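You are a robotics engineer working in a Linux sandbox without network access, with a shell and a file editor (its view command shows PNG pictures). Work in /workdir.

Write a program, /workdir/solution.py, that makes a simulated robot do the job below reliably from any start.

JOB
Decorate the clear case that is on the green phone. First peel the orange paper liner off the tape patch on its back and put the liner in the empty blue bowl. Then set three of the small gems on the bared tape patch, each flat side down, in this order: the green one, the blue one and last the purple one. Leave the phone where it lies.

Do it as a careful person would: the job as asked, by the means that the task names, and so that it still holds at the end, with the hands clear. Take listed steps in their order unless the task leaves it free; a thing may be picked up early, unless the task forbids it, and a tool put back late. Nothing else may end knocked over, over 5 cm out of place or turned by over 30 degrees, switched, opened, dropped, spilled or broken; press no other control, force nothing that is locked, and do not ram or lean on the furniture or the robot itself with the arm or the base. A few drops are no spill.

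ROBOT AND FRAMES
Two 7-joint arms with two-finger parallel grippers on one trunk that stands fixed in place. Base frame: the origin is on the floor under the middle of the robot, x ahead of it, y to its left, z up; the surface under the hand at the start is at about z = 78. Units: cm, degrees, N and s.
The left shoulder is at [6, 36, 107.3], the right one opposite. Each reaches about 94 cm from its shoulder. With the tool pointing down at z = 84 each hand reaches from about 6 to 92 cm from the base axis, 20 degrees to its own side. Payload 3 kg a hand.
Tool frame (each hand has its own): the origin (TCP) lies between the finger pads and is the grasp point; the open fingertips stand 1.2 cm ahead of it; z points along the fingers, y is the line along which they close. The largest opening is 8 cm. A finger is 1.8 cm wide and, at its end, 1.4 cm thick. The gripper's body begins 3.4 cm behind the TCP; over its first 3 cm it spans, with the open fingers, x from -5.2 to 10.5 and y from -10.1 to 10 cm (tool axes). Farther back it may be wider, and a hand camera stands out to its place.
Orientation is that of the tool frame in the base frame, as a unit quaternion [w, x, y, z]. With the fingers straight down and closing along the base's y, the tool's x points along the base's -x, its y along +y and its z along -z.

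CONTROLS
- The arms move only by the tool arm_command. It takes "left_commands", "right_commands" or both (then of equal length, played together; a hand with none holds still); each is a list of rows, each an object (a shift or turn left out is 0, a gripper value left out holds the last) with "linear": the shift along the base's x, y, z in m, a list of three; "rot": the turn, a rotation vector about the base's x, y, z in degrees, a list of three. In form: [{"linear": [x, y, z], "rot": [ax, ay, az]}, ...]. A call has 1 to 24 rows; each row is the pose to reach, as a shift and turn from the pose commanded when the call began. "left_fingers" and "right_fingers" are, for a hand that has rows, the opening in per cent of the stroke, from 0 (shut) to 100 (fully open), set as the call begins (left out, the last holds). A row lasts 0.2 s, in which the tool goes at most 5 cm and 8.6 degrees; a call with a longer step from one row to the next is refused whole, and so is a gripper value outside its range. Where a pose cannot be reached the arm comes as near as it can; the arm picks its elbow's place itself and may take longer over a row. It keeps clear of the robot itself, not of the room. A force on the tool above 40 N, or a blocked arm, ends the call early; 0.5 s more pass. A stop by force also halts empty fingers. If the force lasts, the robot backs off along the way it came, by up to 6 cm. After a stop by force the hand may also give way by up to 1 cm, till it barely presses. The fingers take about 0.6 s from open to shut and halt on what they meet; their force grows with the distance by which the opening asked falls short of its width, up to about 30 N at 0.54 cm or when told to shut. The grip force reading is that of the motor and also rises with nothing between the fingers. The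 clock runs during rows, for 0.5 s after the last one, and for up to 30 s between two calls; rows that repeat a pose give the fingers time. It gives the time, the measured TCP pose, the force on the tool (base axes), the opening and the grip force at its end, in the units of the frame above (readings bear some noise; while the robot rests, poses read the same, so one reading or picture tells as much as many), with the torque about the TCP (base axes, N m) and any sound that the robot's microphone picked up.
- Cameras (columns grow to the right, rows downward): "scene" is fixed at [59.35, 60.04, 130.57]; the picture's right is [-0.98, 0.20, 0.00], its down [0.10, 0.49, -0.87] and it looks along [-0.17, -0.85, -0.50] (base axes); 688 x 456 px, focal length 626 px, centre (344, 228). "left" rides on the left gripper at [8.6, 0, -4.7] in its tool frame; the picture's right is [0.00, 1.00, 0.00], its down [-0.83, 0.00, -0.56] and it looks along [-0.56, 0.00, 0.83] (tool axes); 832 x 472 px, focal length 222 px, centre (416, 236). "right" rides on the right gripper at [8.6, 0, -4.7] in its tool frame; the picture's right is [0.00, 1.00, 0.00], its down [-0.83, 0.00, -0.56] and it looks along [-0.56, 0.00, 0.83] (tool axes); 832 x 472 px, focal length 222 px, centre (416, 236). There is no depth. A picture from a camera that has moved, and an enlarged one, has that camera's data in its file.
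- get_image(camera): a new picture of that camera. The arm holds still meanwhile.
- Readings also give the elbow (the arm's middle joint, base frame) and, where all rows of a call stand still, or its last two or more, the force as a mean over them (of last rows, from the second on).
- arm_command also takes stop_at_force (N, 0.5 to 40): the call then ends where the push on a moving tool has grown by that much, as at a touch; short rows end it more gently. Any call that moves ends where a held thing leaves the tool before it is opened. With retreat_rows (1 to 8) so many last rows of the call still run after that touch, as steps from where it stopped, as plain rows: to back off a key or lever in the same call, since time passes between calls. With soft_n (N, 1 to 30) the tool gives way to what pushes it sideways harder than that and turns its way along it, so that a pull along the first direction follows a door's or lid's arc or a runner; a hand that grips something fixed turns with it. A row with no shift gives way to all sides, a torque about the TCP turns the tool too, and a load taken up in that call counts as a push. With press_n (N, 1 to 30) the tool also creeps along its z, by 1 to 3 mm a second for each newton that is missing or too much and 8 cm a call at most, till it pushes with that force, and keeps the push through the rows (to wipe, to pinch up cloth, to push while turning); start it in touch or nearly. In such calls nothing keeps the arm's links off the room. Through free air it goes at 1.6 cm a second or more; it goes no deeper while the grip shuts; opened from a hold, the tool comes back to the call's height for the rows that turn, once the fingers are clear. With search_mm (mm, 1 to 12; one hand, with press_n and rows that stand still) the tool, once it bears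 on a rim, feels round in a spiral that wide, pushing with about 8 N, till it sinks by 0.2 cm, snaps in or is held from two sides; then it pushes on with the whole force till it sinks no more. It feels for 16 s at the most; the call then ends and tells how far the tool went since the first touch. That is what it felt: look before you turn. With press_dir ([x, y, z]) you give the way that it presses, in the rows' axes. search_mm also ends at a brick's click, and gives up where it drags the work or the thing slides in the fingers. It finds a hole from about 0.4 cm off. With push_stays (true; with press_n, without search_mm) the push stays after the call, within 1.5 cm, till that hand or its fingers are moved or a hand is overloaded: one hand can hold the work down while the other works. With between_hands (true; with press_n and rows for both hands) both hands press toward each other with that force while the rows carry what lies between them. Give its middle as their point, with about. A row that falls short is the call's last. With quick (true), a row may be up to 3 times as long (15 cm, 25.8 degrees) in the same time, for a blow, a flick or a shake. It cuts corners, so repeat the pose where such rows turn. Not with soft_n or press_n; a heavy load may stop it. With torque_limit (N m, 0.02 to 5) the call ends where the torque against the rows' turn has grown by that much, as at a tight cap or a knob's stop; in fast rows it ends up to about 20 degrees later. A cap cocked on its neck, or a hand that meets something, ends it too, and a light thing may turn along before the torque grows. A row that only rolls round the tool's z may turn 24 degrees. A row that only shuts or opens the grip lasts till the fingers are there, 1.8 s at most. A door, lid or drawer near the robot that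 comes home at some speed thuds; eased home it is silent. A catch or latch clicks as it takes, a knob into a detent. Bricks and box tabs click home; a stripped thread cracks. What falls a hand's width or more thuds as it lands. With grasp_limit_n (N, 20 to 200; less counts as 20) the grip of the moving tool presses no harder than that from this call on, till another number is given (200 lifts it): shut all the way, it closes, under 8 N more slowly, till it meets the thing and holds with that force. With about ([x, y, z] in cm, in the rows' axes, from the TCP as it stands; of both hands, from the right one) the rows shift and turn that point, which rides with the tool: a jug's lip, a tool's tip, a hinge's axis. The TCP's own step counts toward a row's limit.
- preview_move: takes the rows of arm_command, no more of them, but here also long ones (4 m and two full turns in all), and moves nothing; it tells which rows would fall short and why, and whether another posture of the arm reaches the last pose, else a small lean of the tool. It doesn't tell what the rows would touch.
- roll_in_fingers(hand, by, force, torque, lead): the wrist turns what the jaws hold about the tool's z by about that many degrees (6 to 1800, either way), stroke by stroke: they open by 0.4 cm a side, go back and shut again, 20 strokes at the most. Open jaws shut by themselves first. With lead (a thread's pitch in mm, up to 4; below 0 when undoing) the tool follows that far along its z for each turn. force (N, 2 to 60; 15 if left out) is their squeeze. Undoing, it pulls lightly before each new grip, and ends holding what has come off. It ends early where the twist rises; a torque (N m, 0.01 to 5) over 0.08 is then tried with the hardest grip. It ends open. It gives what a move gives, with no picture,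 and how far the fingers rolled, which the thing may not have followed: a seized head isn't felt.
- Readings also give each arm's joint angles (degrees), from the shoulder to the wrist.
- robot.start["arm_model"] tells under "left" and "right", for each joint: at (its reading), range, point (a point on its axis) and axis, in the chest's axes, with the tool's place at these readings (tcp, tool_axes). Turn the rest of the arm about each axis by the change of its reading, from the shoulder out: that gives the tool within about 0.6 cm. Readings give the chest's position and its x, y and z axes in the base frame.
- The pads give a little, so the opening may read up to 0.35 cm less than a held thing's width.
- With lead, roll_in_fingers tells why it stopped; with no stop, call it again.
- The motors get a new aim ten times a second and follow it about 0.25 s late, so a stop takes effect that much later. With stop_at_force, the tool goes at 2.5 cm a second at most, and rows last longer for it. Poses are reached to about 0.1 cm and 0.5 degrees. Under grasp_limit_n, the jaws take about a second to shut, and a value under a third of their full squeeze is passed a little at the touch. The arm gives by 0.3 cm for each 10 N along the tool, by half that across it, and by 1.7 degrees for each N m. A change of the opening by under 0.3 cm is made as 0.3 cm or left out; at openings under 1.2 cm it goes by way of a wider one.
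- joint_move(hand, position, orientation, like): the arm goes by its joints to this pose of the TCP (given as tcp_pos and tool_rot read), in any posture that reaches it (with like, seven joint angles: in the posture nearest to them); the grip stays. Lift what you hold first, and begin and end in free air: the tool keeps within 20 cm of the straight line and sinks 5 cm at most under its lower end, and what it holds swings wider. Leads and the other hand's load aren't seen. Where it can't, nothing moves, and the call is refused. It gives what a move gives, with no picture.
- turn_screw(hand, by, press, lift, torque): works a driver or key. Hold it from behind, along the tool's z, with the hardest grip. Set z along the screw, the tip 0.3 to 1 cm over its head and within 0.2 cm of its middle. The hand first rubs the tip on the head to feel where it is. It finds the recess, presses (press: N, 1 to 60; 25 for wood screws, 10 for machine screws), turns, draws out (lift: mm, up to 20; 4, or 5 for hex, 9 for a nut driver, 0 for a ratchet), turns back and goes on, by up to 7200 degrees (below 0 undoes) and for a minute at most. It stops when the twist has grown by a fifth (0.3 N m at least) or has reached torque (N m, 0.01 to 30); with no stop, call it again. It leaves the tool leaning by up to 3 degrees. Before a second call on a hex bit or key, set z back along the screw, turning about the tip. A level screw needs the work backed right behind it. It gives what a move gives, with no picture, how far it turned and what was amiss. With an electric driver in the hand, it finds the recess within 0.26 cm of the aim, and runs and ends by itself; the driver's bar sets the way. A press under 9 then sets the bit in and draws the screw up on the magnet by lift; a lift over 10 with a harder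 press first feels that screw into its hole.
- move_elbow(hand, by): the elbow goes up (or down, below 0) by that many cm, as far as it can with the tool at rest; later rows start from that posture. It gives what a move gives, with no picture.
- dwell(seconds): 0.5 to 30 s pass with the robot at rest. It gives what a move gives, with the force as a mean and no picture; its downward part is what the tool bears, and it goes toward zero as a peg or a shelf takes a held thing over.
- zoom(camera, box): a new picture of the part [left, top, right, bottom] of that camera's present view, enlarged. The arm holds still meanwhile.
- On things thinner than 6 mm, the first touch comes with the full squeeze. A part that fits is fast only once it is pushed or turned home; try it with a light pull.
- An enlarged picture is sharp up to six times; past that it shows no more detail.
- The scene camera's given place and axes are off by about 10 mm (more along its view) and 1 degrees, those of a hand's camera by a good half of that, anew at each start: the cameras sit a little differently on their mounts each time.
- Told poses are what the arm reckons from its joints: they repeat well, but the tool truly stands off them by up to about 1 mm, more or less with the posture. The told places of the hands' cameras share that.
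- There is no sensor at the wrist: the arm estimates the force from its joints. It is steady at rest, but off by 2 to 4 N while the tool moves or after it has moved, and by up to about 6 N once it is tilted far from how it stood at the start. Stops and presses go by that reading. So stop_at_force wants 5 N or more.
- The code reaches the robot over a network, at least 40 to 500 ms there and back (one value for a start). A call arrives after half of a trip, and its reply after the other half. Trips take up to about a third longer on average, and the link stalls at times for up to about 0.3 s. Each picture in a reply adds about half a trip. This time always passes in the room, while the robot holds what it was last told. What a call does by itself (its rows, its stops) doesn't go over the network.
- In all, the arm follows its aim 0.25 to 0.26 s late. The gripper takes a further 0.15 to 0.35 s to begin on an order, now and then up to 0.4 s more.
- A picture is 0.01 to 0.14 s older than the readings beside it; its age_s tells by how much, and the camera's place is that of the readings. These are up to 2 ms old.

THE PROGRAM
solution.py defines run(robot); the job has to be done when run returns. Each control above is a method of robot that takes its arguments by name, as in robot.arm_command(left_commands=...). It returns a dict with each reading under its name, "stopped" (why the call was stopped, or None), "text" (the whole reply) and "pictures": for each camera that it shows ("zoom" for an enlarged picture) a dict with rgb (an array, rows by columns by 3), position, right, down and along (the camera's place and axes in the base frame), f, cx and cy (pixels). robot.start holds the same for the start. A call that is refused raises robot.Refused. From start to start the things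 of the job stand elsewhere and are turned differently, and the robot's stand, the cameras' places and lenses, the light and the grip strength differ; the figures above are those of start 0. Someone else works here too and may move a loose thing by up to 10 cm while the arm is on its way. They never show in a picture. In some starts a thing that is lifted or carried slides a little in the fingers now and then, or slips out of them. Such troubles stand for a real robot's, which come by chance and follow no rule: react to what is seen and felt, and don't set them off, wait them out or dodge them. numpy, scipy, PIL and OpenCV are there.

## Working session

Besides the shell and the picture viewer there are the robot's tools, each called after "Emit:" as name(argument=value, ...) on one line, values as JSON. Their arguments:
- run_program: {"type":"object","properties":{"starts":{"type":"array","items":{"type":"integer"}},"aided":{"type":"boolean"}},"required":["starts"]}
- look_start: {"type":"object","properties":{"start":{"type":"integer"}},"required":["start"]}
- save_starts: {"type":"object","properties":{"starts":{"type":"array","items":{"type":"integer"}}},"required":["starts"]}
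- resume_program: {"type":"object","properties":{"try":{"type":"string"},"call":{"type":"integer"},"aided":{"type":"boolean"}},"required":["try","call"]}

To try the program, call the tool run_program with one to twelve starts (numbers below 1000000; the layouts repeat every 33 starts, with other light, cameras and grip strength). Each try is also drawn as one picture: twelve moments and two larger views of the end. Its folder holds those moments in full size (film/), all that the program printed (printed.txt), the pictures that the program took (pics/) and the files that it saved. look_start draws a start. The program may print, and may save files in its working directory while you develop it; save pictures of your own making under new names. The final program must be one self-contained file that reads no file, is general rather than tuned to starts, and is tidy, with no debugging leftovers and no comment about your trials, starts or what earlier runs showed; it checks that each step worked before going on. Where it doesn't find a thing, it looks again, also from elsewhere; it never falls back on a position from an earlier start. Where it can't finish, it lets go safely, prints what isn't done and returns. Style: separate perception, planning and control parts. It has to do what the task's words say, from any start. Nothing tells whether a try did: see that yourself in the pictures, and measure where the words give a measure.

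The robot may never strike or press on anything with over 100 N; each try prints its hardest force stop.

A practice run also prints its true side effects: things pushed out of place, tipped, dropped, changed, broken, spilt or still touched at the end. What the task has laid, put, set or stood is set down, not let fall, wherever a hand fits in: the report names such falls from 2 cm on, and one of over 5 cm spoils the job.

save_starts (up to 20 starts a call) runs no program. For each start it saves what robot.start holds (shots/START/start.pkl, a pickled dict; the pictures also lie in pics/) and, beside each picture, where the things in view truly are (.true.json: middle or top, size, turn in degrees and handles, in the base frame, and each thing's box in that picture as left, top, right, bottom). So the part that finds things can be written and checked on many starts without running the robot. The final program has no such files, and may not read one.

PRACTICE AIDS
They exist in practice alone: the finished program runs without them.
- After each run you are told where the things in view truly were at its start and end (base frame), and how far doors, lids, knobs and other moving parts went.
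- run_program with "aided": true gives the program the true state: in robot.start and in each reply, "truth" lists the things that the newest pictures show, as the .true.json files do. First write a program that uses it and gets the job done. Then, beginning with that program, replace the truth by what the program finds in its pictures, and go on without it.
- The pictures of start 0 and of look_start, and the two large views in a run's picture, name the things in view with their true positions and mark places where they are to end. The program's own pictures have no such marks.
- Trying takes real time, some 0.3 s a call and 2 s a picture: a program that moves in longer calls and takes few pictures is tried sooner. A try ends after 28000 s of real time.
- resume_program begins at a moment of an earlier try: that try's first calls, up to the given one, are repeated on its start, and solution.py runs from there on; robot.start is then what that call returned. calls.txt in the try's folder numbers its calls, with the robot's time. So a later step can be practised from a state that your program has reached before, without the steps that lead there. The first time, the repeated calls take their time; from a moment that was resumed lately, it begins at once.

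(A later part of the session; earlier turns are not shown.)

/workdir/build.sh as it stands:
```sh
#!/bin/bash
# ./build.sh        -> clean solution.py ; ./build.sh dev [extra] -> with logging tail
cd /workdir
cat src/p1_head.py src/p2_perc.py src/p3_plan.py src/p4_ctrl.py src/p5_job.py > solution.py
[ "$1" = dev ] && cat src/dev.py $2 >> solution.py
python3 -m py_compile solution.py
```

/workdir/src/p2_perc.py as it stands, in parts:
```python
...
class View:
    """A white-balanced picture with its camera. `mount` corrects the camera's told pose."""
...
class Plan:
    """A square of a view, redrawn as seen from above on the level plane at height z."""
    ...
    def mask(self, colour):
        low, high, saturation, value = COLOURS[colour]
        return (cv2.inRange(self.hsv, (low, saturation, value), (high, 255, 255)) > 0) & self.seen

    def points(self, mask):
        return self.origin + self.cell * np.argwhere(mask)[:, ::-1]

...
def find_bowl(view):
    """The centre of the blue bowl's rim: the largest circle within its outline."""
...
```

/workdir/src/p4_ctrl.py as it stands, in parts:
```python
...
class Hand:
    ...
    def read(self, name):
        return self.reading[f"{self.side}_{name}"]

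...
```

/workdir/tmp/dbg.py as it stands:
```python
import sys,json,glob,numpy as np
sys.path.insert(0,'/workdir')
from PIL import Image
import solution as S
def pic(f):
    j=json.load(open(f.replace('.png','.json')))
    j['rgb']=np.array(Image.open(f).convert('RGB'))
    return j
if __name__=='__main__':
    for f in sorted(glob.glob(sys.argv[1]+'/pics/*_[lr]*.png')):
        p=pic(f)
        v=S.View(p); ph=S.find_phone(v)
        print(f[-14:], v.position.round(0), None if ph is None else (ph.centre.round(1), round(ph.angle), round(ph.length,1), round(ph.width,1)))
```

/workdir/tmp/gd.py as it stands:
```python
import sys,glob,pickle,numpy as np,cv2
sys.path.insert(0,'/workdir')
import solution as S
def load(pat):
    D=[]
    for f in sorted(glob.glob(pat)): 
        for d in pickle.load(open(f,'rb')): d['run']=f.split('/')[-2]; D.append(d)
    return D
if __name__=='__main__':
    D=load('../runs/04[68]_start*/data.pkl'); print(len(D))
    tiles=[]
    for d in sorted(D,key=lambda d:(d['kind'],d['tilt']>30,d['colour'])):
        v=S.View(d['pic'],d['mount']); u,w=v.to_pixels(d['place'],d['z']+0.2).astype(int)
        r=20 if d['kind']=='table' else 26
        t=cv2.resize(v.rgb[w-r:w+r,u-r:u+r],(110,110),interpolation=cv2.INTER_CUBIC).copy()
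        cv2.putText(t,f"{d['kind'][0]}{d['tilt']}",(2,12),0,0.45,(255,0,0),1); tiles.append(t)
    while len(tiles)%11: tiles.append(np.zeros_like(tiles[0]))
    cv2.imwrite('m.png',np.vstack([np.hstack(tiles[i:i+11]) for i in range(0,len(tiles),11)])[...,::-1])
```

```bash
cd /workdir; cd tmp; cat > t4.py <<'E'
from gu import *
tiles=[]
def mounts(run): return [np.array(m.split(),float) for m in re.findall(r'MOUNT \d \[(.*?)\]',open(run+'/log.txt').read())]
run='../runs/051_start21'; M=mounts(run); n=0
for f in sorted(glob.glob(run+'/pics/*_[lr]*.png')):
    p=pic(f)
    if abs(p['position'][2]-100.85)>.5: continue
    v=S.View(p,M[0 if 'left' in f else 1]); b=S.find_bowl(v)
    if b is None: continue
    plan=S.Plan(v,S.BOWL_RIM_Z,b,S.BOWL_RADIUS,0.05); inside=np.linalg.norm(plan.points(plan.mask("liner"))-b,axis=1)<S.BOWL_RADIUS-.5
    print(f[-14:],round(inside.sum()*.0025,1),end='; '); n+=1
    if n in (2,3,5): tiles.append(cv2.resize(plan.rgb,(240,240)))
for s,c in ((14,(57,5)),(10,(45,-7))):
    run=f'../runs/051_start{s}'; M=mounts(run)
    f=[f for f in sorted(glob.glob(run+'/pics/*_[lr]*.png')) if pic(f)['position'][2]<99][-1]
    tiles.append(cv2.resize(S.Plan(S.View(pic(f),M[0 if 'left' in f else 1]),79,c,11,0.05).rgb,(240,240)))
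cv2.imwrite('m.png',np.hstack(tiles)[...,::-1])
E
cd .. && ./build.sh && cd tmp && python3 t4.py; echo; grep -E "^(TROUBLE in remove|> (pick|peel)|LINER)|op0.00" ../runs/051_start21/log.txt | cut -c1-110 | head -24
```

```text
/097_right.png 0.0; /101_right.png 0.0; /139_right.png 0.0; /147_right.png 0.0; /149_right.png 0.0; /182_right.png 0.0; s/231_left.png 0.0; s/238_left.png 4.7; /242_right.png 4.2; /266_right.png 4.3; /290_right.png 4.2; /314_right.png 4.2; /337_right.png 4.1; /369_right.png 4.1; 
> peel_liner ['right']
  128.3 r n7 op0.00  -> 65.68,-0.28,79.33 y4 l-0.3 gap 0.18 gf 18.6 F [1.0, 0.2, -0.1]  
  147.5 r n4 op0.00  -> 73.56,1.24,92.37 y4 l0.2 gap 0.0 gf 20.6 F [2.7, 0.4, 1.4]  
LINER [80.1, 0.3, 78.8] [[76.1, 2.2, 79.4], [76.6, 1.6, 79.1], [84.0, -3.5, 78.3], [85.0, 1.5, 78.6]]
TROUBLE in remove_liner the liner slipped out of the fingers
LINER [80.1, 0.3, 78.8] [[76.1, 2.2, 79.4], [76.6, 1.6, 79.1], [84.0, -3.5, 78.3], [85.0, 1.5, 78.6]]
> pick_up_liner ['right', array([80.51344299, -0.33811665])]
  214.6 r n7 op0.00  -> 81.90,-0.62,78.57 y-15 l14.7 gap 0.18 gf 18.6 F [1.6, 0.5, 2.7]  
LINER [40.6, 2.4, 96.1] [[37.3, 1.2, 97.6], [38.6, 0.9, 97.9], [43.4, 2.7, 94.1], [40.7, 4.2, 95.5]]
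LINER [40.1, 3.3, 96.1] [[37.6, 1.6, 98.4], [38.8, 1.6, 98.3], [42.6, 3.7, 93.7], [39.7, 5.1, 95.6]]
TROUBLE in remove_liner the liner is not in the bowl
LINER [40.1, 3.3, 96.1] [[37.6, 1.6, 98.4], [38.8, 1.6, 98.3], [42.6, 3.7, 93.7], [39.7, 5.1, 95.6]]
TROUBLE in remove_liner the liner was not found
LINER [35.6, -19.1, 79.0] [[32.2, -17.6, 78.9], [32.7, -18.4, 78.2], [38.8, -20.0, 78.0], [36.3, -19.4, 80.7]]
> pick_up_liner ['left', array([ 37.75961685, -19.13942337])]
  397.5 l n7 op0.00  -> 34.70,-18.81,78.33 y-22 l0.1 gap 0.18 gf 19.1 F [0.1, 1.2, -0.3]  
LINER [42.0, -1.1, 95.7] [[39.1, 1.6, 96.3], [39.1, 0.3, 95.6], [43.5, -4.1, 95.2], [43.8, -0.6, 96.7]]
LINER [38.8, 1.1, 79.8] [[36.7, 4.4, 80.4], [36.5, 3.2, 79.5], [39.4, -2.1, 79.1], [40.5, 1.0, 81.1]]
TROUBLE in remove_liner the liner is not in the bowl
LINER [38.8, 1.1, 79.8] [[36.7, 4.4, 80.4], [36.5, 3.2, 79.5], [39.4, -2.1, 79.1], [40.5, 1.0, 81.1]]
> pick_up_liner ['right', array([38.53575134, -0.71224952])]
TROUBLE in remove_liner the loose liner was not seen from above
LINER [38.8, 1.1, 79.8] [[36.7, 4.4, 80.4], [36.5, 3.2, 79.5], [39.4, -2.1, 79.1], [40.5, 1.0, 81.1]]
> pick_up_liner ['left', array([38.60748291, -0.771842  ])]
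```

View /workdir/tmp/m.png

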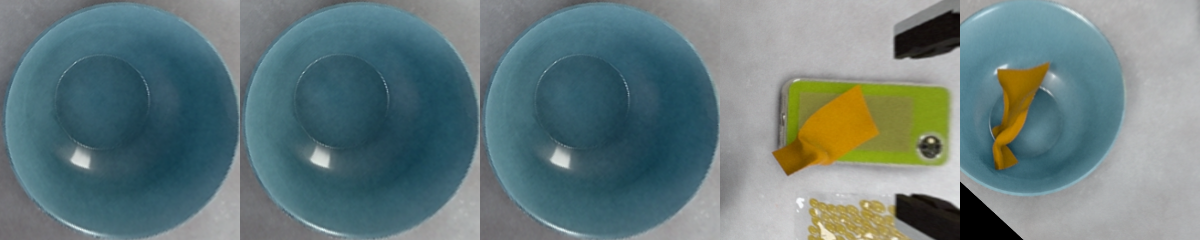

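```bash
cd /workdir; wc -l src/*.py; cat build.sh; cat src/p1_head.py src/p2_perc.py
```

```text
   54 src/dev.py
   49 src/p1_head.py
  322 src/p2_perc.py
  172 src/p3_plan.py
  152 src/p4_ctrl.py
  426 src/p5_job.py
 1175 total
#!/bin/bash
# ./build.sh        -> clean solution.py ; ./build.sh dev [extra] -> with logging tail
cd /workdir
cat src/p1_head.py src/p2_perc.py src/p3_plan.py src/p4_ctrl.py src/p5_job.py > solution.py
[ "$1" = dev ] && cat src/dev.py $2 >> solution.py
python3 -m py_compile solution.py
"""Peel the liner off the phone case, put it in the blue bowl and set three gems on the tape.

Lengths are in cm, angles in degrees and forces in N, all in the robot's base frame.
The parts are: perception (pictures to places), planning (places to hand poses),
control (hand poses to robot calls) and the job, which strings them together.
"""
from contextlib import suppress
from dataclasses import astuple, dataclass, replace

import cv2
import numpy as np
from scipy.optimize import least_squares
from scipy.spatial.transform import Rotation

TABLE_Z = 78.0
CASE_Z = TABLE_Z + 1.0
PHONE_LENGTH, PHONE_WIDTH = 15.2, 7.5
GREEN_LENGTH, GREEN_WIDTH = 14.8, 7.2  # of the phone's back, within the case's rim
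LINER_LENGTH, LINER_WIDTH = 10.5, 5.1
BOWL_RADIUS, BOWL_RIM_Z = 6.6, TABLE_Z + 5.9
GEM_WIDTH = 1.55
GEM_ORDER = ("green", "blue", "purple")

SHOULDERS = {"left": np.array([6.0, 36.0]), "right": np.array([6.0, -36.0])}
SHOULDER_Z = 107.3
FINGERTIP = 1.25  # how far the fingertips stand ahead of the TCP


class Trouble(Exception):
    """A step did not work; the message says which."""


def direction(angle):
    return np.array([np.cos(np.radians(angle)), np.sin(np.radians(angle))])


def heading(vector):
    return float(np.degrees(np.arctan2(vector[1], vector[0])))


def distance(a, b):
    return float(np.linalg.norm(np.asarray(a)[:2] - np.asarray(b)[:2]))


def nearest_turn(angle, reference, period):
    """The angle, changed by whole periods to lie nearest to the reference."""
    return angle - period * round((angle - reference) / period)


# ---------------------------------------------------------------------------------------------
# Perception
# ---------------------------------------------------------------------------------------------

# Lowest hue, highest hue, least saturation and least value, on OpenCV's scales.
COLOURS = {
    "liner": (10, 24, 170, 50),
    "phone": (10, 50, 28, 70),
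    "leaf": (30, 50, 110, 40),
    "bowl": (88, 102, 40, 35),
    "green": (60, 87, 60, 30),
    "blue": (100, 116, 110, 35),
    "purple": (124, 152, 60, 30),
    "anything": (0, 180, 70, 50),
}


@dataclass
class Patch:
    """A flat region: its convex outline and the smallest rectangle round it."""
    outline: np.ndarray
    area: float
    centre: np.ndarray
    length: float
    width: float
    angle: float

    @classmethod
    def around(cls, outline, area):
        centre, (a, b), angle = cv2.minAreaRect(outline.astype(np.float32))
        angle = nearest_turn(angle if a >= b else angle + 90, 0, 180)
        return cls(outline, area, np.array(centre), max(a, b), min(a, b), angle)

    def resembles(self, length, width):
        """Whether it has this shape, and this size as far as an uncorrected camera can tell."""
        along, across = self.length / length, self.width / width
        return abs(along / across - 1) < 0.16 and 0.75 < (along + across) / 2 < 1.3

    def turned_like(self, angle):
        """The same rectangle, with its long axis pointing the way that is nearer to the angle."""
        return replace(self, angle=nearest_turn(self.angle, angle, 180))

    def local(self, points):
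        """Points as distances along and across the rectangle, from its centre."""
        axes = np.array([direction(self.angle), direction(self.angle + 90)])
        return (np.asarray(points) - self.centre) @ axes.T

    def point(self, along, across=0.0):
        return self.centre + along * direction(self.angle) + across * direction(self.angle + 90)


class View:
    """A white-balanced picture with its camera. `mount` corrects the camera's told pose."""

    def __init__(self, picture, mount=(0.0,) * 6):
        rgb = picture["rgb"].astype(np.float32)
        high, low = rgb.max(axis=2), rgb.min(axis=2)
        grey = (high > 70) & (high < 245) & (high - low < 0.25 * high)
        white = np.median(rgb[grey], axis=0) if grey.any() else np.full(3, 170.0)
        self.rgb = np.clip(rgb * (170 / white), 0, 255).astype(np.uint8)
        self.told_position = np.array(picture["position"], float)
        self.told_axes = np.array([picture[k] for k in ("right", "down", "along")], float)
        self.lens = np.array([[picture["f"], 0, picture["cx"] - 0.5],
                              [0, picture["f"], picture["cy"] - 0.5], [0, 0, 1]])
        self.mount = np.array(mount)

    @property
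    def position(self):
        return self.told_position + self.mount[:3] @ self.told_axes

    def homography(self, z):
        """Maps (x, y, 1) on the level plane at height z to pixels."""
        axes = Rotation.from_rotvec(self.mount[3:], degrees=True).as_matrix() @ self.told_axes
        origin = axes @ ([0, 0, z] - self.position)
        return self.lens @ np.column_stack([axes[:, 0], axes[:, 1], origin])

    def to_pixels(self, points, z):
        return transform(self.homography(z), points)

    def to_plane(self, pixels, z):
        return transform(np.linalg.inv(self.homography(z)), pixels)


class Plan:
    """A square of a view, redrawn as seen from above on the level plane at height z."""

    def __init__(self, view, z, centre, half, cell):
        self.cell = cell
        self.origin = np.asarray(centre[:2], float) - half
        size = int(2 * half / cell)
        grid = np.array([[cell, 0, self.origin[0]], [0, cell, self.origin[1]], [0, 0, 1]])
        warp = view.homography(z) @ grid
        flags = cv2.INTER_LINEAR | cv2.WARP_INVERSE_MAP
        self.rgb = cv2.warpPerspective(view.rgb, warp, (size, size), flags=flags)
        steps = np.arange(size)
        ahead = warp[2, 0] * steps + warp[2, 1] * steps[:, None] + warp[2, 2] > 1
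        frame = np.ones(view.rgb.shape[:2], np.uint8)
        self.seen = (cv2.warpPerspective(frame, warp, (size, size), flags=flags) > 0) & ahead
        self.hsv = cv2.cvtColor(self.rgb, cv2.COLOR_RGB2HSV)

    def mask(self, colour):
        low, high, saturation, value = COLOURS[colour]
        return (cv2.inRange(self.hsv, (low, saturation, value), (high, 255, 255)) > 0) & self.seen

    def points(self, mask):
        return self.origin + self.cell * np.argwhere(mask)[:, ::-1]

    def patches(self, mask, least_area, bridge=0.0, prune=0.0):
        """Regions of the mask, after closing gaps under `bridge` and removing parts under `prune`."""
        image = mask.astype(np.uint8)
        for size, operation in ((bridge, cv2.MORPH_CLOSE), (prune, cv2.MORPH_OPEN)):
            cells = 2 * int(size / self.cell / 2) + 1
            disc = cv2.getStructuringElement(cv2.MORPH_ELLIPSE, (cells, cells))
            image = cv2.morphologyEx(image, operation, disc)
        contours, _ = cv2.findContours(image, cv2.RETR_EXTERNAL, cv2.CHAIN_APPROX_NONE)
        areas = [cv2.contourArea(contour) * self.cell ** 2 for contour in contours]
        return [Patch.around(self.origin + self.cell * cv2.convexHull(contour)[:, 0], area)
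                for contour, area in zip(contours, areas) if area >= least_area]

    def depth(self, patch):
        """For each cell, how far it lies within the patch's outline."""
        filled = np.zeros(self.seen.shape, np.uint8)
        cv2.fillConvexPoly(filled, np.round((patch.outline - self.origin) / self.cell).astype(np.int32), 1)
        return cv2.distanceTransform(filled, cv2.DIST_L2, 5) * self.cell

    def share(self, mask, points):
        """The share of the points that lie on the mask."""
        cells = np.round((points - self.origin) / self.cell).astype(int)
        inside = ((cells >= 0) & (cells < len(mask))).all(axis=1)
        return mask[cells[inside, 1], cells[inside, 0]].sum() / len(points)


def transform(matrix, points):
    mapped = np.asarray(points, float) @ matrix[:, :2].T + matrix[:, 2]
    return mapped[..., :2] / mapped[..., 2:]


def ring(centre, radius, count=36):
    return centre + radius * direction(np.arange(count) * 360 / count).T


def wide_plan(view, z):
    """A coarse plan of all of the table that the arms reach."""
    return Plan(view, z, (55, 3), 56, 0.125)


def clear_sight(view, place):
    """Whether the place lies within the arms' reach and is not seen at a grazing angle."""
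    return (min(distance(place, shoulder) for shoulder in SHOULDERS.values()) < 86
            and distance(place, view.position) < 2.4 * (view.position[2] - TABLE_Z))


def find_phone(view):
    """The green phone: with the liner on it or, where that overhangs, by its leaf-green back alone."""
    plan = wide_plan(view, CASE_Z)
    green = plan.mask("phone") & (plan.hsv[..., 0] >= 30)
    backs = [patch for patch in plan.patches(plan.mask("leaf"), 20, bridge=0.4, prune=0.3)
             if abs(patch.length - GREEN_LENGTH) < 0.7]
    for patch in plan.patches(plan.mask("phone"), 60, bridge=0.4, prune=1.5) + backs:
        border = np.array([patch.point(a * (patch.length / 2 - 0.7), b * (patch.width / 2 - 0.7))
                           for a in np.linspace(-1, 1, 9) for b in (-1, 1)])
        if patch.resembles(PHONE_LENGTH, PHONE_WIDTH) and plan.share(green, border) > 0.3:
            return patch
    return None


def find_phone_end(view, phone):
    """The phone as told by its near end and its sides, where the fingers hide the rest of it."""
    plan = Plan(view, CASE_Z, phone.centre, 13, 0.05)
    patches = plan.patches(plan.mask("leaf"), 6, bridge=0.3, prune=0.3)
    if not patches:
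        return None
    outline = min(patches, key=lambda patch: distance(patch.centre, phone.point(-PHONE_LENGTH / 2))).outline
    angle = min(phone.angle + np.arange(-20, 20, 0.25), key=lambda a: np.ptp(outline @ direction(a + 90)))
    along, across = outline @ direction(angle), outline @ direction(angle + 90)
    end = along.min() * direction(angle) + (across.min() + across.max()) / 2 * direction(angle + 90)
    if abs(np.ptp(across) - GREEN_WIDTH) > 0.5 or not plan.share(plan.seen, ring(end, 0.5)) > 0.9:
        return None
    return replace(phone, centre=end + GREEN_LENGTH / 2 * direction(angle), angle=float(angle))


def find_flat_liner(view, phone):
    """The liner where it lies flat and wholly in view on the case, with its four corners."""
    plan = Plan(view, CASE_Z, phone.centre, 12, 0.03)
    redness = cv2.GaussianBlur(plan.rgb[..., 0].astype(np.float32) - plan.rgb[..., 1], (0, 0), 1.5)
    core = plan.mask("liner")
    if not core.any():
        return None
    mask = (redness > 0.35 * np.median(redness[core])) & plan.seen
    for patch in plan.patches(mask, 0.5 * LINER_LENGTH * LINER_WIDTH, prune=0.5):
        if patch.resembles(LINER_LENGTH, LINER_WIDTH) and patch.area > 0.92 * patch.length * patch.width:
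            edge = mask & ~cv2.erode(mask.astype(np.uint8), np.ones((3, 3), np.uint8)).astype(bool)
            corners = fit_corners(patch.turned_like(phone.angle), plan.points(edge))
            if corners is not None:
                return Patch.around(corners, patch.area).turned_like(phone.angle), corners
    return None


def fit_corners(patch, edge):
    """Where straight lines through the edge points along the four sides of the patch meet."""
    local, half = patch.local(edge), np.array([patch.length, patch.width]) / 2
    lines = []
    for axis, sign in ((0, 1), (1, 1), (0, -1), (1, -1)):
        on_side = ((np.abs(local[:, axis] - sign * half[axis]) < 0.5)
                   & (np.abs(local[:, 1 - axis]) < half[1 - axis] - 0.6))
        if on_side.sum() < 30:
            return None
        dx, dy, x, y = cv2.fitLine(edge[on_side].astype(np.float32), cv2.DIST_HUBER, 0, 0.01, 0.01)[:, 0]
        lines.append(np.cross([x, y, 1.0], [x + dx, y + dy, 1.0]))
    corners = np.cross(lines, np.roll(lines, -1, axis=0))
    return corners[:, :2] / corners[:, 2:]


def find_bowl(view):
    """The centre of the blue bowl's rim: the largest circle within its outline."""
    plan = wide_plan(view, BOWL_RIM_Z)
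    for patch in plan.patches(plan.mask("bowl"), 60, bridge=0.6, prune=0.4):
        depth = plan.depth(patch)
        centre = plan.points(depth > depth.max() - 0.1).mean(axis=0)
        if (abs(depth.max() - BOWL_RADIUS) < 0.9 and patch.length < 3 * BOWL_RADIUS
                and plan.share(plan.seen, ring(centre, BOWL_RADIUS + 0.3)) > 0.9):
            return centre
    return None


def gem_patch(plan, colour):
    patches = plan.patches(plan.mask(colour), 0.5, bridge=0.3, prune=0.1)
    return max(patches, key=lambda patch: patch.area, default=None)


def find_gems(view, colour, z=TABLE_Z):
    """Centres of the lone gems of this colour on the plane at height z; near ones may stand on edge."""
    z += 0.08
    plan = wide_plan(view, z)
    centres = []
    for rough in plan.patches(plan.mask(colour), 0.4, bridge=0.4):
        if rough.length > 3.5 or not clear_sight(view, rough.centre):
            continue
        close = Plan(view, z, rough.centre, 2.5, 0.025)
        gem = gem_patch(close, colour)
        if gem is None:
            continue
        away = distance(gem.centre, view.position)
        slack = 0.35 + away / 100
        least_width = 0.55 if away < 13 else GEM_WIDTH - slack
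        around = ring(gem.centre, gem.length / 2 + 0.4)
        bluish = (close.hsv[..., 0] > 55) & close.mask("anything")
        if (least_width < gem.width < GEM_WIDTH + slack and -slack < gem.length - GEM_WIDTH < 2 * slack - 0.2
                and close.share(close.seen & ~bluish, around) > 0.7):
            moments = cv2.moments((gem.outline - gem.centre).astype(np.float32))
            centres.append(gem.centre + np.array([moments["m10"], moments["m01"]]) / moments["m00"])
    return centres


def gem_is_upset(view, colour, place, z, held=False):
    """Whether a gem, seen from close by, shows its plain back instead of facets, or stands on edge."""
    plan = Plan(view, z + 0.3, place, 1.8, 0.03)
    gem = gem_patch(plan, colour)
    if gem is None:
        return False
    depth = plan.depth(gem)
    inner = depth > depth.max() / 3
    shade = np.log(cv2.GaussianBlur(plan.hsv[..., 2].astype(np.float32), (0, 0), 2)[inner] + 5)
    slopes = np.column_stack([plan.points(inner) - gem.centre, np.ones(len(shade))])
    unevenness = np.std(shade - slopes @ np.linalg.lstsq(slopes, shade, rcond=None)[0])
    plain = gem.area > 1.3 and unevenness < (0.1 if held else 0.03)
    return bool(plain or (not held and gem.length > 1.45 * gem.width))


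def gem_shows_at(view, colour, place, z):
    """Whether there is a gem of this colour at the place, as between a hand's fingertips."""
    plan = Plan(view, z + 0.25, place, 0.8, 0.04)
    return plan.mask(colour).mean() > 0.15


def find_liner(view, start, goal):
    """The liner, flat or crumpled, where it lies at the start or near the way from there to the goal."""
    plan = wide_plan(view, TABLE_Z + 0.7)
    liners = []
    for patch in plan.patches(plan.mask("liner") & (plan.hsv[..., 0] < 23), 6, bridge=0.4, prune=0.6):
        hue, saturation, _ = np.median(plan.hsv[plan.depth(patch) > 0.2], axis=0)
        detour = distance(start, patch.centre) + distance(patch.centre, goal) - distance(start, goal)
        if hue >= 19 and saturation > 215 and 4 < patch.length < 14 and patch.width < 8 and detour < 28:
            liners.append(patch)
    return min(liners, key=lambda patch: distance(patch.centre, start), default=None)


def liner_lies_in(view, bowl):
    """Whether a view from above the bowl shows the liner within the rim."""
    plan = Plan(view, BOWL_RIM_Z, bowl, BOWL_RADIUS, 0.05)
    inside = np.linalg.norm(plan.points(plan.mask("liner")) - bowl, axis=1) < BOWL_RADIUS - 0.5
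    return inside.sum() * plan.cell ** 2 > 6


def find_clutter(view, gem, z):
    """Points of other coloured things that lie round a gem."""
    plan = Plan(view, z + 0.4, gem, 6, 0.1)
    mask = cv2.morphologyEx(plan.mask("anything").astype(np.uint8), cv2.MORPH_OPEN, np.ones((3, 3), np.uint8))
    points = plan.points(mask > 0)
    return points[np.linalg.norm(points - gem, axis=1) > 1.4]


def fit_mount(sightings, z):
    """The camera correction that makes views of the same points agree, and the error in pixels.

    `sightings` holds (view, pixels) pairs; the points lie on the plane at height z.
    """
    spread = np.array([0.5, 0.5, 1.0, 0.6, 0.6, 0.6])

    def misfit(values):
        errors = []
        for view, pixels in sightings:
            view.mount = values[:6]
            errors.append((view.to_pixels(values[6:].reshape(-1, 2), z) - pixels).ravel())
        return np.concatenate(errors + [0.6 * values[:6] / spread])

    first_view, first_pixels = sightings[0]
    guess = np.concatenate([np.zeros(6), first_view.to_plane(first_pixels, z).ravel()])
    fit = least_squares(misfit, guess)
    return fit.x[:6], float(np.sqrt(np.mean(fit.fun[:-6] ** 2)))
```

```bash
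cd /workdir; cat src/p3_plan.py src/p4_ctrl.py
```

```text
# ---------------------------------------------------------------------------------------------
# Planning
# ---------------------------------------------------------------------------------------------

TRAVEL_Z = BOWL_RIM_Z + 5.0  # fingertip heights
SIGHTING_HEIGHT = 6.5
CARRY_Z = TABLE_Z + 2.4
UPRIGHT_REACH = 78.5  # farther from its shoulder, a hand has to lean outward
WRIST_REACH = 70.4
WRIST_BEHIND, WRIST_ASIDE = 22.0, 8.8  # from the fingertips, along and across the fingers
MOST_LEAN = 24
GEM_SPACING = 2.9
GEM_OPENING = 2.7
LINER_OPENING = LINER_WIDTH + 1.0


@dataclass(frozen=True)
class Pose:
    """Where the middle of the fingertips is, with the fingers pointing down.

    At yaw 0 the camera looks along +x. A positive lean swings the fingertips away from it,
    and a positive roll swings them to its right.
    """
    x: float
    y: float
    z: float
    yaw: float
    lean: float = 0.0
    roll: float = 0.0

    @property
    def place(self):
        return np.array([self.x, self.y])

    @property
    def rotation(self):
        return Rotation.from_euler("ZYX", [self.yaw, 180 - self.lean, self.roll], degrees=True)

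    @property
    def tcp(self):
        return np.array([self.x, self.y, self.z]) - self.rotation.apply([0, 0, FINGERTIP])

    def at(self, place):
        return replace(self, x=float(place[0]), y=float(place[1]))

    def level(self, z):
        return replace(self, z=float(z))


PARKED = {"left": Pose(44, 48, 118, -30), "right": Pose(44, -48, 118, 30)}
VANTAGE_POINTS = (
    ("left", Pose(33, 13, 103, 0)), ("left", Pose(56, 20, 100, 0)),
    ("right", Pose(31, -12, 103, 0)), ("right", Pose(58, -10, 100, 0)),
    ("left", Pose(40, 38, 100, -10)), ("left", Pose(42, 22, 98, -140)), ("left", Pose(66, 30, 96, -60)),
    ("right", Pose(40, -30, 100, 0)), ("right", Pose(42, -6, 98, 150)), ("right", Pose(70, -8, 96, 70)),
)

# Boxes of the hand above the fingers: x range and half width in tool axes, and underside above the TCP.
HAND_BOXES = (((-2.3, 2.3), 10.1, 3.4), ((-5.2, -2.3), 2.2, 4.4),
              ((2.3, 7.0), 2.2, 5.4), ((7.0, 10.6), 2.2, 4.6))


def interpolate(poses, step, turn=7.0):
    """Poses along straight lines through the given ones, at most `step` and `turn` apart."""
    path = []
    for start, goal in zip(poses, poses[1:]):
        a, b = (np.array(astuple(pose)) for pose in (start, goal))
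        count = np.ceil(max(np.linalg.norm((b - a)[:3]) / step, np.linalg.norm((b - a)[3:]) / turn, 1))
        path += [Pose(*(a + (b - a) * (k + 1) / count)) for k in range(int(count))]
    return path


def outward(side, place):
    return heading(np.asarray(place) - SHOULDERS[side])


def overreach(side, pose):
    """How much farther from its shoulder the wrist would have to go than it can."""
    fingers = pose.rotation.apply([0, 0, 1])
    offset = np.array([pose.x, pose.y, pose.z]) - WRIST_BEHIND * fingers - [*SHOULDERS[side], SHOULDER_Z]
    along = offset @ fingers
    return float(np.hypot(np.linalg.norm(offset - along * fingers) - WRIST_ASIDE, along)) - WRIST_REACH


def reaching(side, place, z, yaw=None, lean=0.0):
    """A pose over the place that leans outward, beyond `lean`, as far as the arm's length demands."""
    yaw = outward(side, place) if yaw is None else yaw
    pose = Pose(float(place[0]), float(place[1]), float(z), float(yaw), float(lean))
    way = np.sign(np.cos(np.radians(yaw - outward(side, place)))) or 1.0
    while overreach(side, pose) > 0 and way * pose.lean < MOST_LEAN:
        pose = replace(pose, lean=pose.lean + way)
    return pose


def around_gem(pose, gem):
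    """The pose that has the gem between the fingertips: at their lower edge, if they lean."""
    return pose.at(gem + 0.75 * np.tanh(pose.lean / 11) * direction(pose.yaw))


def choose_side(*places):
    """The arm for which all these places lie most easily between too near and too far."""
    def strain(side):
        reaches = np.array([distance(place, SHOULDERS[side]) for place in places])
        return (np.abs(reaches - 55).mean() + 6 * np.maximum(0, reaches - UPRIGHT_REACH).sum()
                + 12 * np.maximum(0, 34 - reaches).sum())
    return min(SHOULDERS, key=strain)


def bowl_clearance(pose, bowl):
    """The least distance between the underside of the hand and the bowl's rim."""
    points = [(x, y, -height) for (back, front), half, height in HAND_BOXES
              for x in np.linspace(back, front, 15) for y in np.linspace(-half, half, 21)]
    points = pose.tcp + pose.rotation.apply(points)
    beside = np.abs(np.linalg.norm(points[:, :2] - bowl, axis=1) - BOWL_RADIUS)
    return float(np.maximum(beside - 0.3, points[:, 2] - BOWL_RIM_Z).min())


def finger_clearance(pose, clutter):
    """The least distance between the opened fingers and things that lie about."""
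    if not len(clutter):
        return np.inf
    local = np.abs((clutter - pose.place) @ np.array([direction(pose.yaw), direction(pose.yaw + 90)]).T)
    return float(np.linalg.norm(np.maximum(local - [0.9, GEM_OPENING / 2 + 1.4], 0), axis=1).min())


def gem_grips(side, gem, z, bowl, clutter, tried):
    """Poses for taking a gem, the best first: clear of the bowl and clutter, upright, and untried."""
    rated = []
    for turn in np.arange(-100, 200, 10) * (1 if side == "right" else -1):
        for lean in (0, 5, 10, 15, 20):
            pose = around_gem(reaching(side, gem, z, outward(side, gem) + turn, lean), gem)
            clearance = bowl_clearance(pose, bowl)
            if clearance > 0.15 and overreach(side, pose) < 1.2:
                cost = (abs(turn) / 60 + 0.3 * abs(pose.lean) + 20 * max(0.0, 0.6 - clearance)
                        + 5 * max(0.0, overreach(side, pose))
                        + 4 * max(0.0, 1.5 - finger_clearance(pose, clutter))
                        + sum(abs(nearest_turn(pose.yaw - yaw, 0, 180)) < 25 for yaw in tried))
                rated.append((cost, pose))
    return [pose for _, pose in sorted(rated, key=lambda entry: entry[0])]


def tipping_pose(contact, bowl):
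    """Just above the contact, rolled past a gem's tipping point to the side with more room."""
    poses = [replace(contact, z=contact.z + 1.2, roll=roll) for roll in (-24, 24)]
    return max(poses, key=lambda pose: bowl_clearance(pose, bowl))


def way_round(start, goal, bowl):
    """Places to pass so that low fingers keep clear of the bowl between start and goal."""
    radius = BOWL_RADIUS + 5.5
    length = distance(start, goal)
    along = direction(heading(goal - start))
    across = np.array([-along[1], along[0]])
    ahead, aside = (bowl - start) @ along, (bowl - start) @ across
    away = -1.0 if aside > 0 else 1.0
    arc = [(ahead + radius * np.sin(a), aside + away * radius * np.cos(a))
           for a in np.radians(np.arange(-75, 76, 15))]
    return [start + s * along + d * across for s, d in arc if 0 < s < length and d * away > 0]


def free_slot(tape, taken):
    """The next place in a row along the tape that leaves room for the fingers."""
    slots = [tape.point(along) for along in np.arange(-GEM_SPACING, LINER_LENGTH / 2 - 1.4, 0.1)]
    return max(slots, key=lambda slot: min([distance(slot, gem) for gem in taken] + [GEM_SPACING - 0.05]))


def peel_path(side, grip):
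    """Up and over the liner, so that it rolls off the tape without dragging the phone."""
    return [reaching(side, grip.place + forward * direction(grip.yaw), grip.z + up, grip.yaw)
            for forward, up in ((0, 1), (1, 2.5), (3, 4.5), (5, 7), (7, 10), (8, 13))]


# ---------------------------------------------------------------------------------------------
# Control
# ---------------------------------------------------------------------------------------------

ROWS_PER_CALL = 24
FULL_OPENING = 8.0
EASY_POSTURE = [0, 0, 0, 115, 0, 60, 0]  # joint angles, with the elbow up


class Hand:
    """One arm with its gripper and camera."""

    def __init__(self, robot, side):
        self.robot, self.side = robot, side
        self.reading = robot.start
        self.mount = np.zeros(6)
        self.yaw_hint = 0.0
        self.asked_opening = FULL_OPENING
        self.load = None
        self.hindered = False

    def read(self, name):
        return self.reading[f"{self.side}_{name}"]

    @property
    def rotation(self):
        w, x, y, z = self.read("tool_rot")
        return Rotation.from_quat([x, y, z, w])

    @property
    def pose(self):
        axes = self.rotation.as_matrix()
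        yaw = nearest_turn(heading(-axes[:, 0]), self.yaw_hint, 360)
        lean, roll = np.degrees([np.arcsin(-axes[2, 0]), np.arctan2(-axes[2, 1], -axes[2, 2])])
        return Pose(*(self.read("tcp_pos") + FINGERTIP * axes[:, 2]), yaw, lean, roll)

    @property
    def feels_gem(self):
        return self.read("grasp_force") > 1.0 and self.read("finger_gap") < GEM_WIDTH + 0.2

    @property
    def feels_liner(self):
        return self.asked_opening == 0 and 0.07 < self.read("finger_gap") < 1.5

    def look(self):
        return View(self.robot.get_image(camera=self.side)["pictures"][self.side], self.mount)

    def row(self, pose):
        return {"linear": ((pose.tcp - self.read("tcp_pos")) / 100).tolist(),
                "rot": (pose.rotation * self.rotation.inv()).as_rotvec(degrees=True).tolist()}

    def command(self, rows, opening=None, **options):
        options[f"{self.side}_commands"] = rows
        if opening is not None:
            self.asked_opening = opening
            options["grasp_limit_n"] = 20 if opening == 0 else 200  # a limit makes other openings inexact
            options[f"{self.side}_fingers"] = 100 * opening / FULL_OPENING
        self.reading = self.robot.arm_command(**options)
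        return not self.reading["stopped"]

    def can_reach(self, *waypoints):
        """Whether the arm could follow these poses from where it stands."""
        rows = [self.row(pose) for pose in interpolate([self.pose, *waypoints], step=20, turn=45)]
        return "fall short" not in self.robot.preview_move(**{f"{self.side}_commands": rows})["text"]

    def follow(self, *waypoints, step=4.0, **options):
        """Moves along straight lines; False if something stopped the hand."""
        path = interpolate([self.pose, *waypoints], step)
        for first in range(0, len(path), ROWS_PER_CALL):
            part = path[first:first + ROWS_PER_CALL]
            self.yaw_hint = (part[0].yaw + part[-1].yaw) / 2
            if not self.command([self.row(pose) for pose in part], **options):
                return False
        return True

    def move(self, *waypoints, tolerance=0.7, **options):
        """Moves through free air and makes sure that the hand got there."""
        self.hindered = (not self.follow(*waypoints, **options)
                         or np.linalg.norm(waypoints[-1].tcp - self.read("tcp_pos")) > tolerance)
        if self.hindered:
            raise Trouble(f"the {self.side} hand did not reach its goal ({self.reading['stopped'] or 'fell short'})")

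    def reset_posture(self):
        """Takes the arm by its joints to its parking place, in case it has wound itself up."""
        parked = PARKED[self.side]
        self.follow(self.pose.level(max(self.pose.z, TRAVEL_Z + 12)))
        if self.pose.z > TRAVEL_Z + 5:
            x, y, z, w = parked.rotation.as_quat()
            with suppress(self.robot.Refused):
                self.reading = self.robot.joint_move(
                    hand=self.side, position=parked.tcp.tolist(), orientation=[w, x, y, z], like=EASY_POSTURE)
                self.yaw_hint, self.hindered = parked.yaw, False

    def travel(self, goal, **options):
        """Goes up, across above everything on the table, and down."""
        here = self.pose
        self.move(here.level(max(here.z, TRAVEL_Z)), goal.level(max(goal.z, TRAVEL_Z)), goal, **options)

    def rise(self, goal):
        """Lifts the fingertips to an exact height; a pressing arm gives up its push before it moves."""
        for _ in range(5):
            self.follow(goal, step=0.1)
            if self.pose.z > goal.z - 0.07:
                return
        raise Trouble("the fingers did not come off the surface")

    def rest(self, rows=4, **options):
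        self.command([{"linear": [0.0, 0.0, 0.0]}] * rows, **options)

    def set_opening(self, opening, **options):
        self.rest(opening=opening, **options)

    def release(self, opening):
        self.set_opening(opening)
        self.load = None

    def touch_down(self, over, surface):
        """Lowers the fingertips till they bear lightly; gives the pose in which they do."""
        if self.follow(over.level(surface + 0.9), step=0.5, stop_at_force=8):
            if self.follow(over.level(surface - 0.9), step=0.05, stop_at_force=5):
                raise Trouble("the fingers met no surface")
        self.rest(press_n=4)
        return over.level(self.pose.z)

    def close_gently(self, start, end):
        """Slides the fingertips together over a surface, in the least steps that the jaws make."""
        for opening in np.arange(start - 0.32, end - 0.01, -0.32):
            self.rest(press_n=7)
            self.set_opening(opening)

    def shut(self):
        """Shuts the jaws just above a surface; a little higher if the fingertips bind on it."""
        for _ in range(3):
            if self.command([{"linear": [0.0, 0.0, 0.0]}] * 7, opening=0.0):
                return
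            self.rise(self.pose.level(self.pose.z + 0.15))

    def spring_fingers(self, opening):
        """Sets the jaws a little narrower than a gem, so that they can be pushed over its rim.

        The jaws squeeze hard on anything wider than the opening asked, which shoots a domed gem
        out. They leave out very small changes, so asking for slightly more keeps them springy.
        """
        for allowance in (0.13, 0.09):
            self.set_opening(opening + 0.65)
            self.set_opening(opening)
            self.set_opening(opening + allowance)
            if self.read("finger_gap") < opening + 0.15:
                return
        raise Trouble("the jaws did not keep their opening")
```

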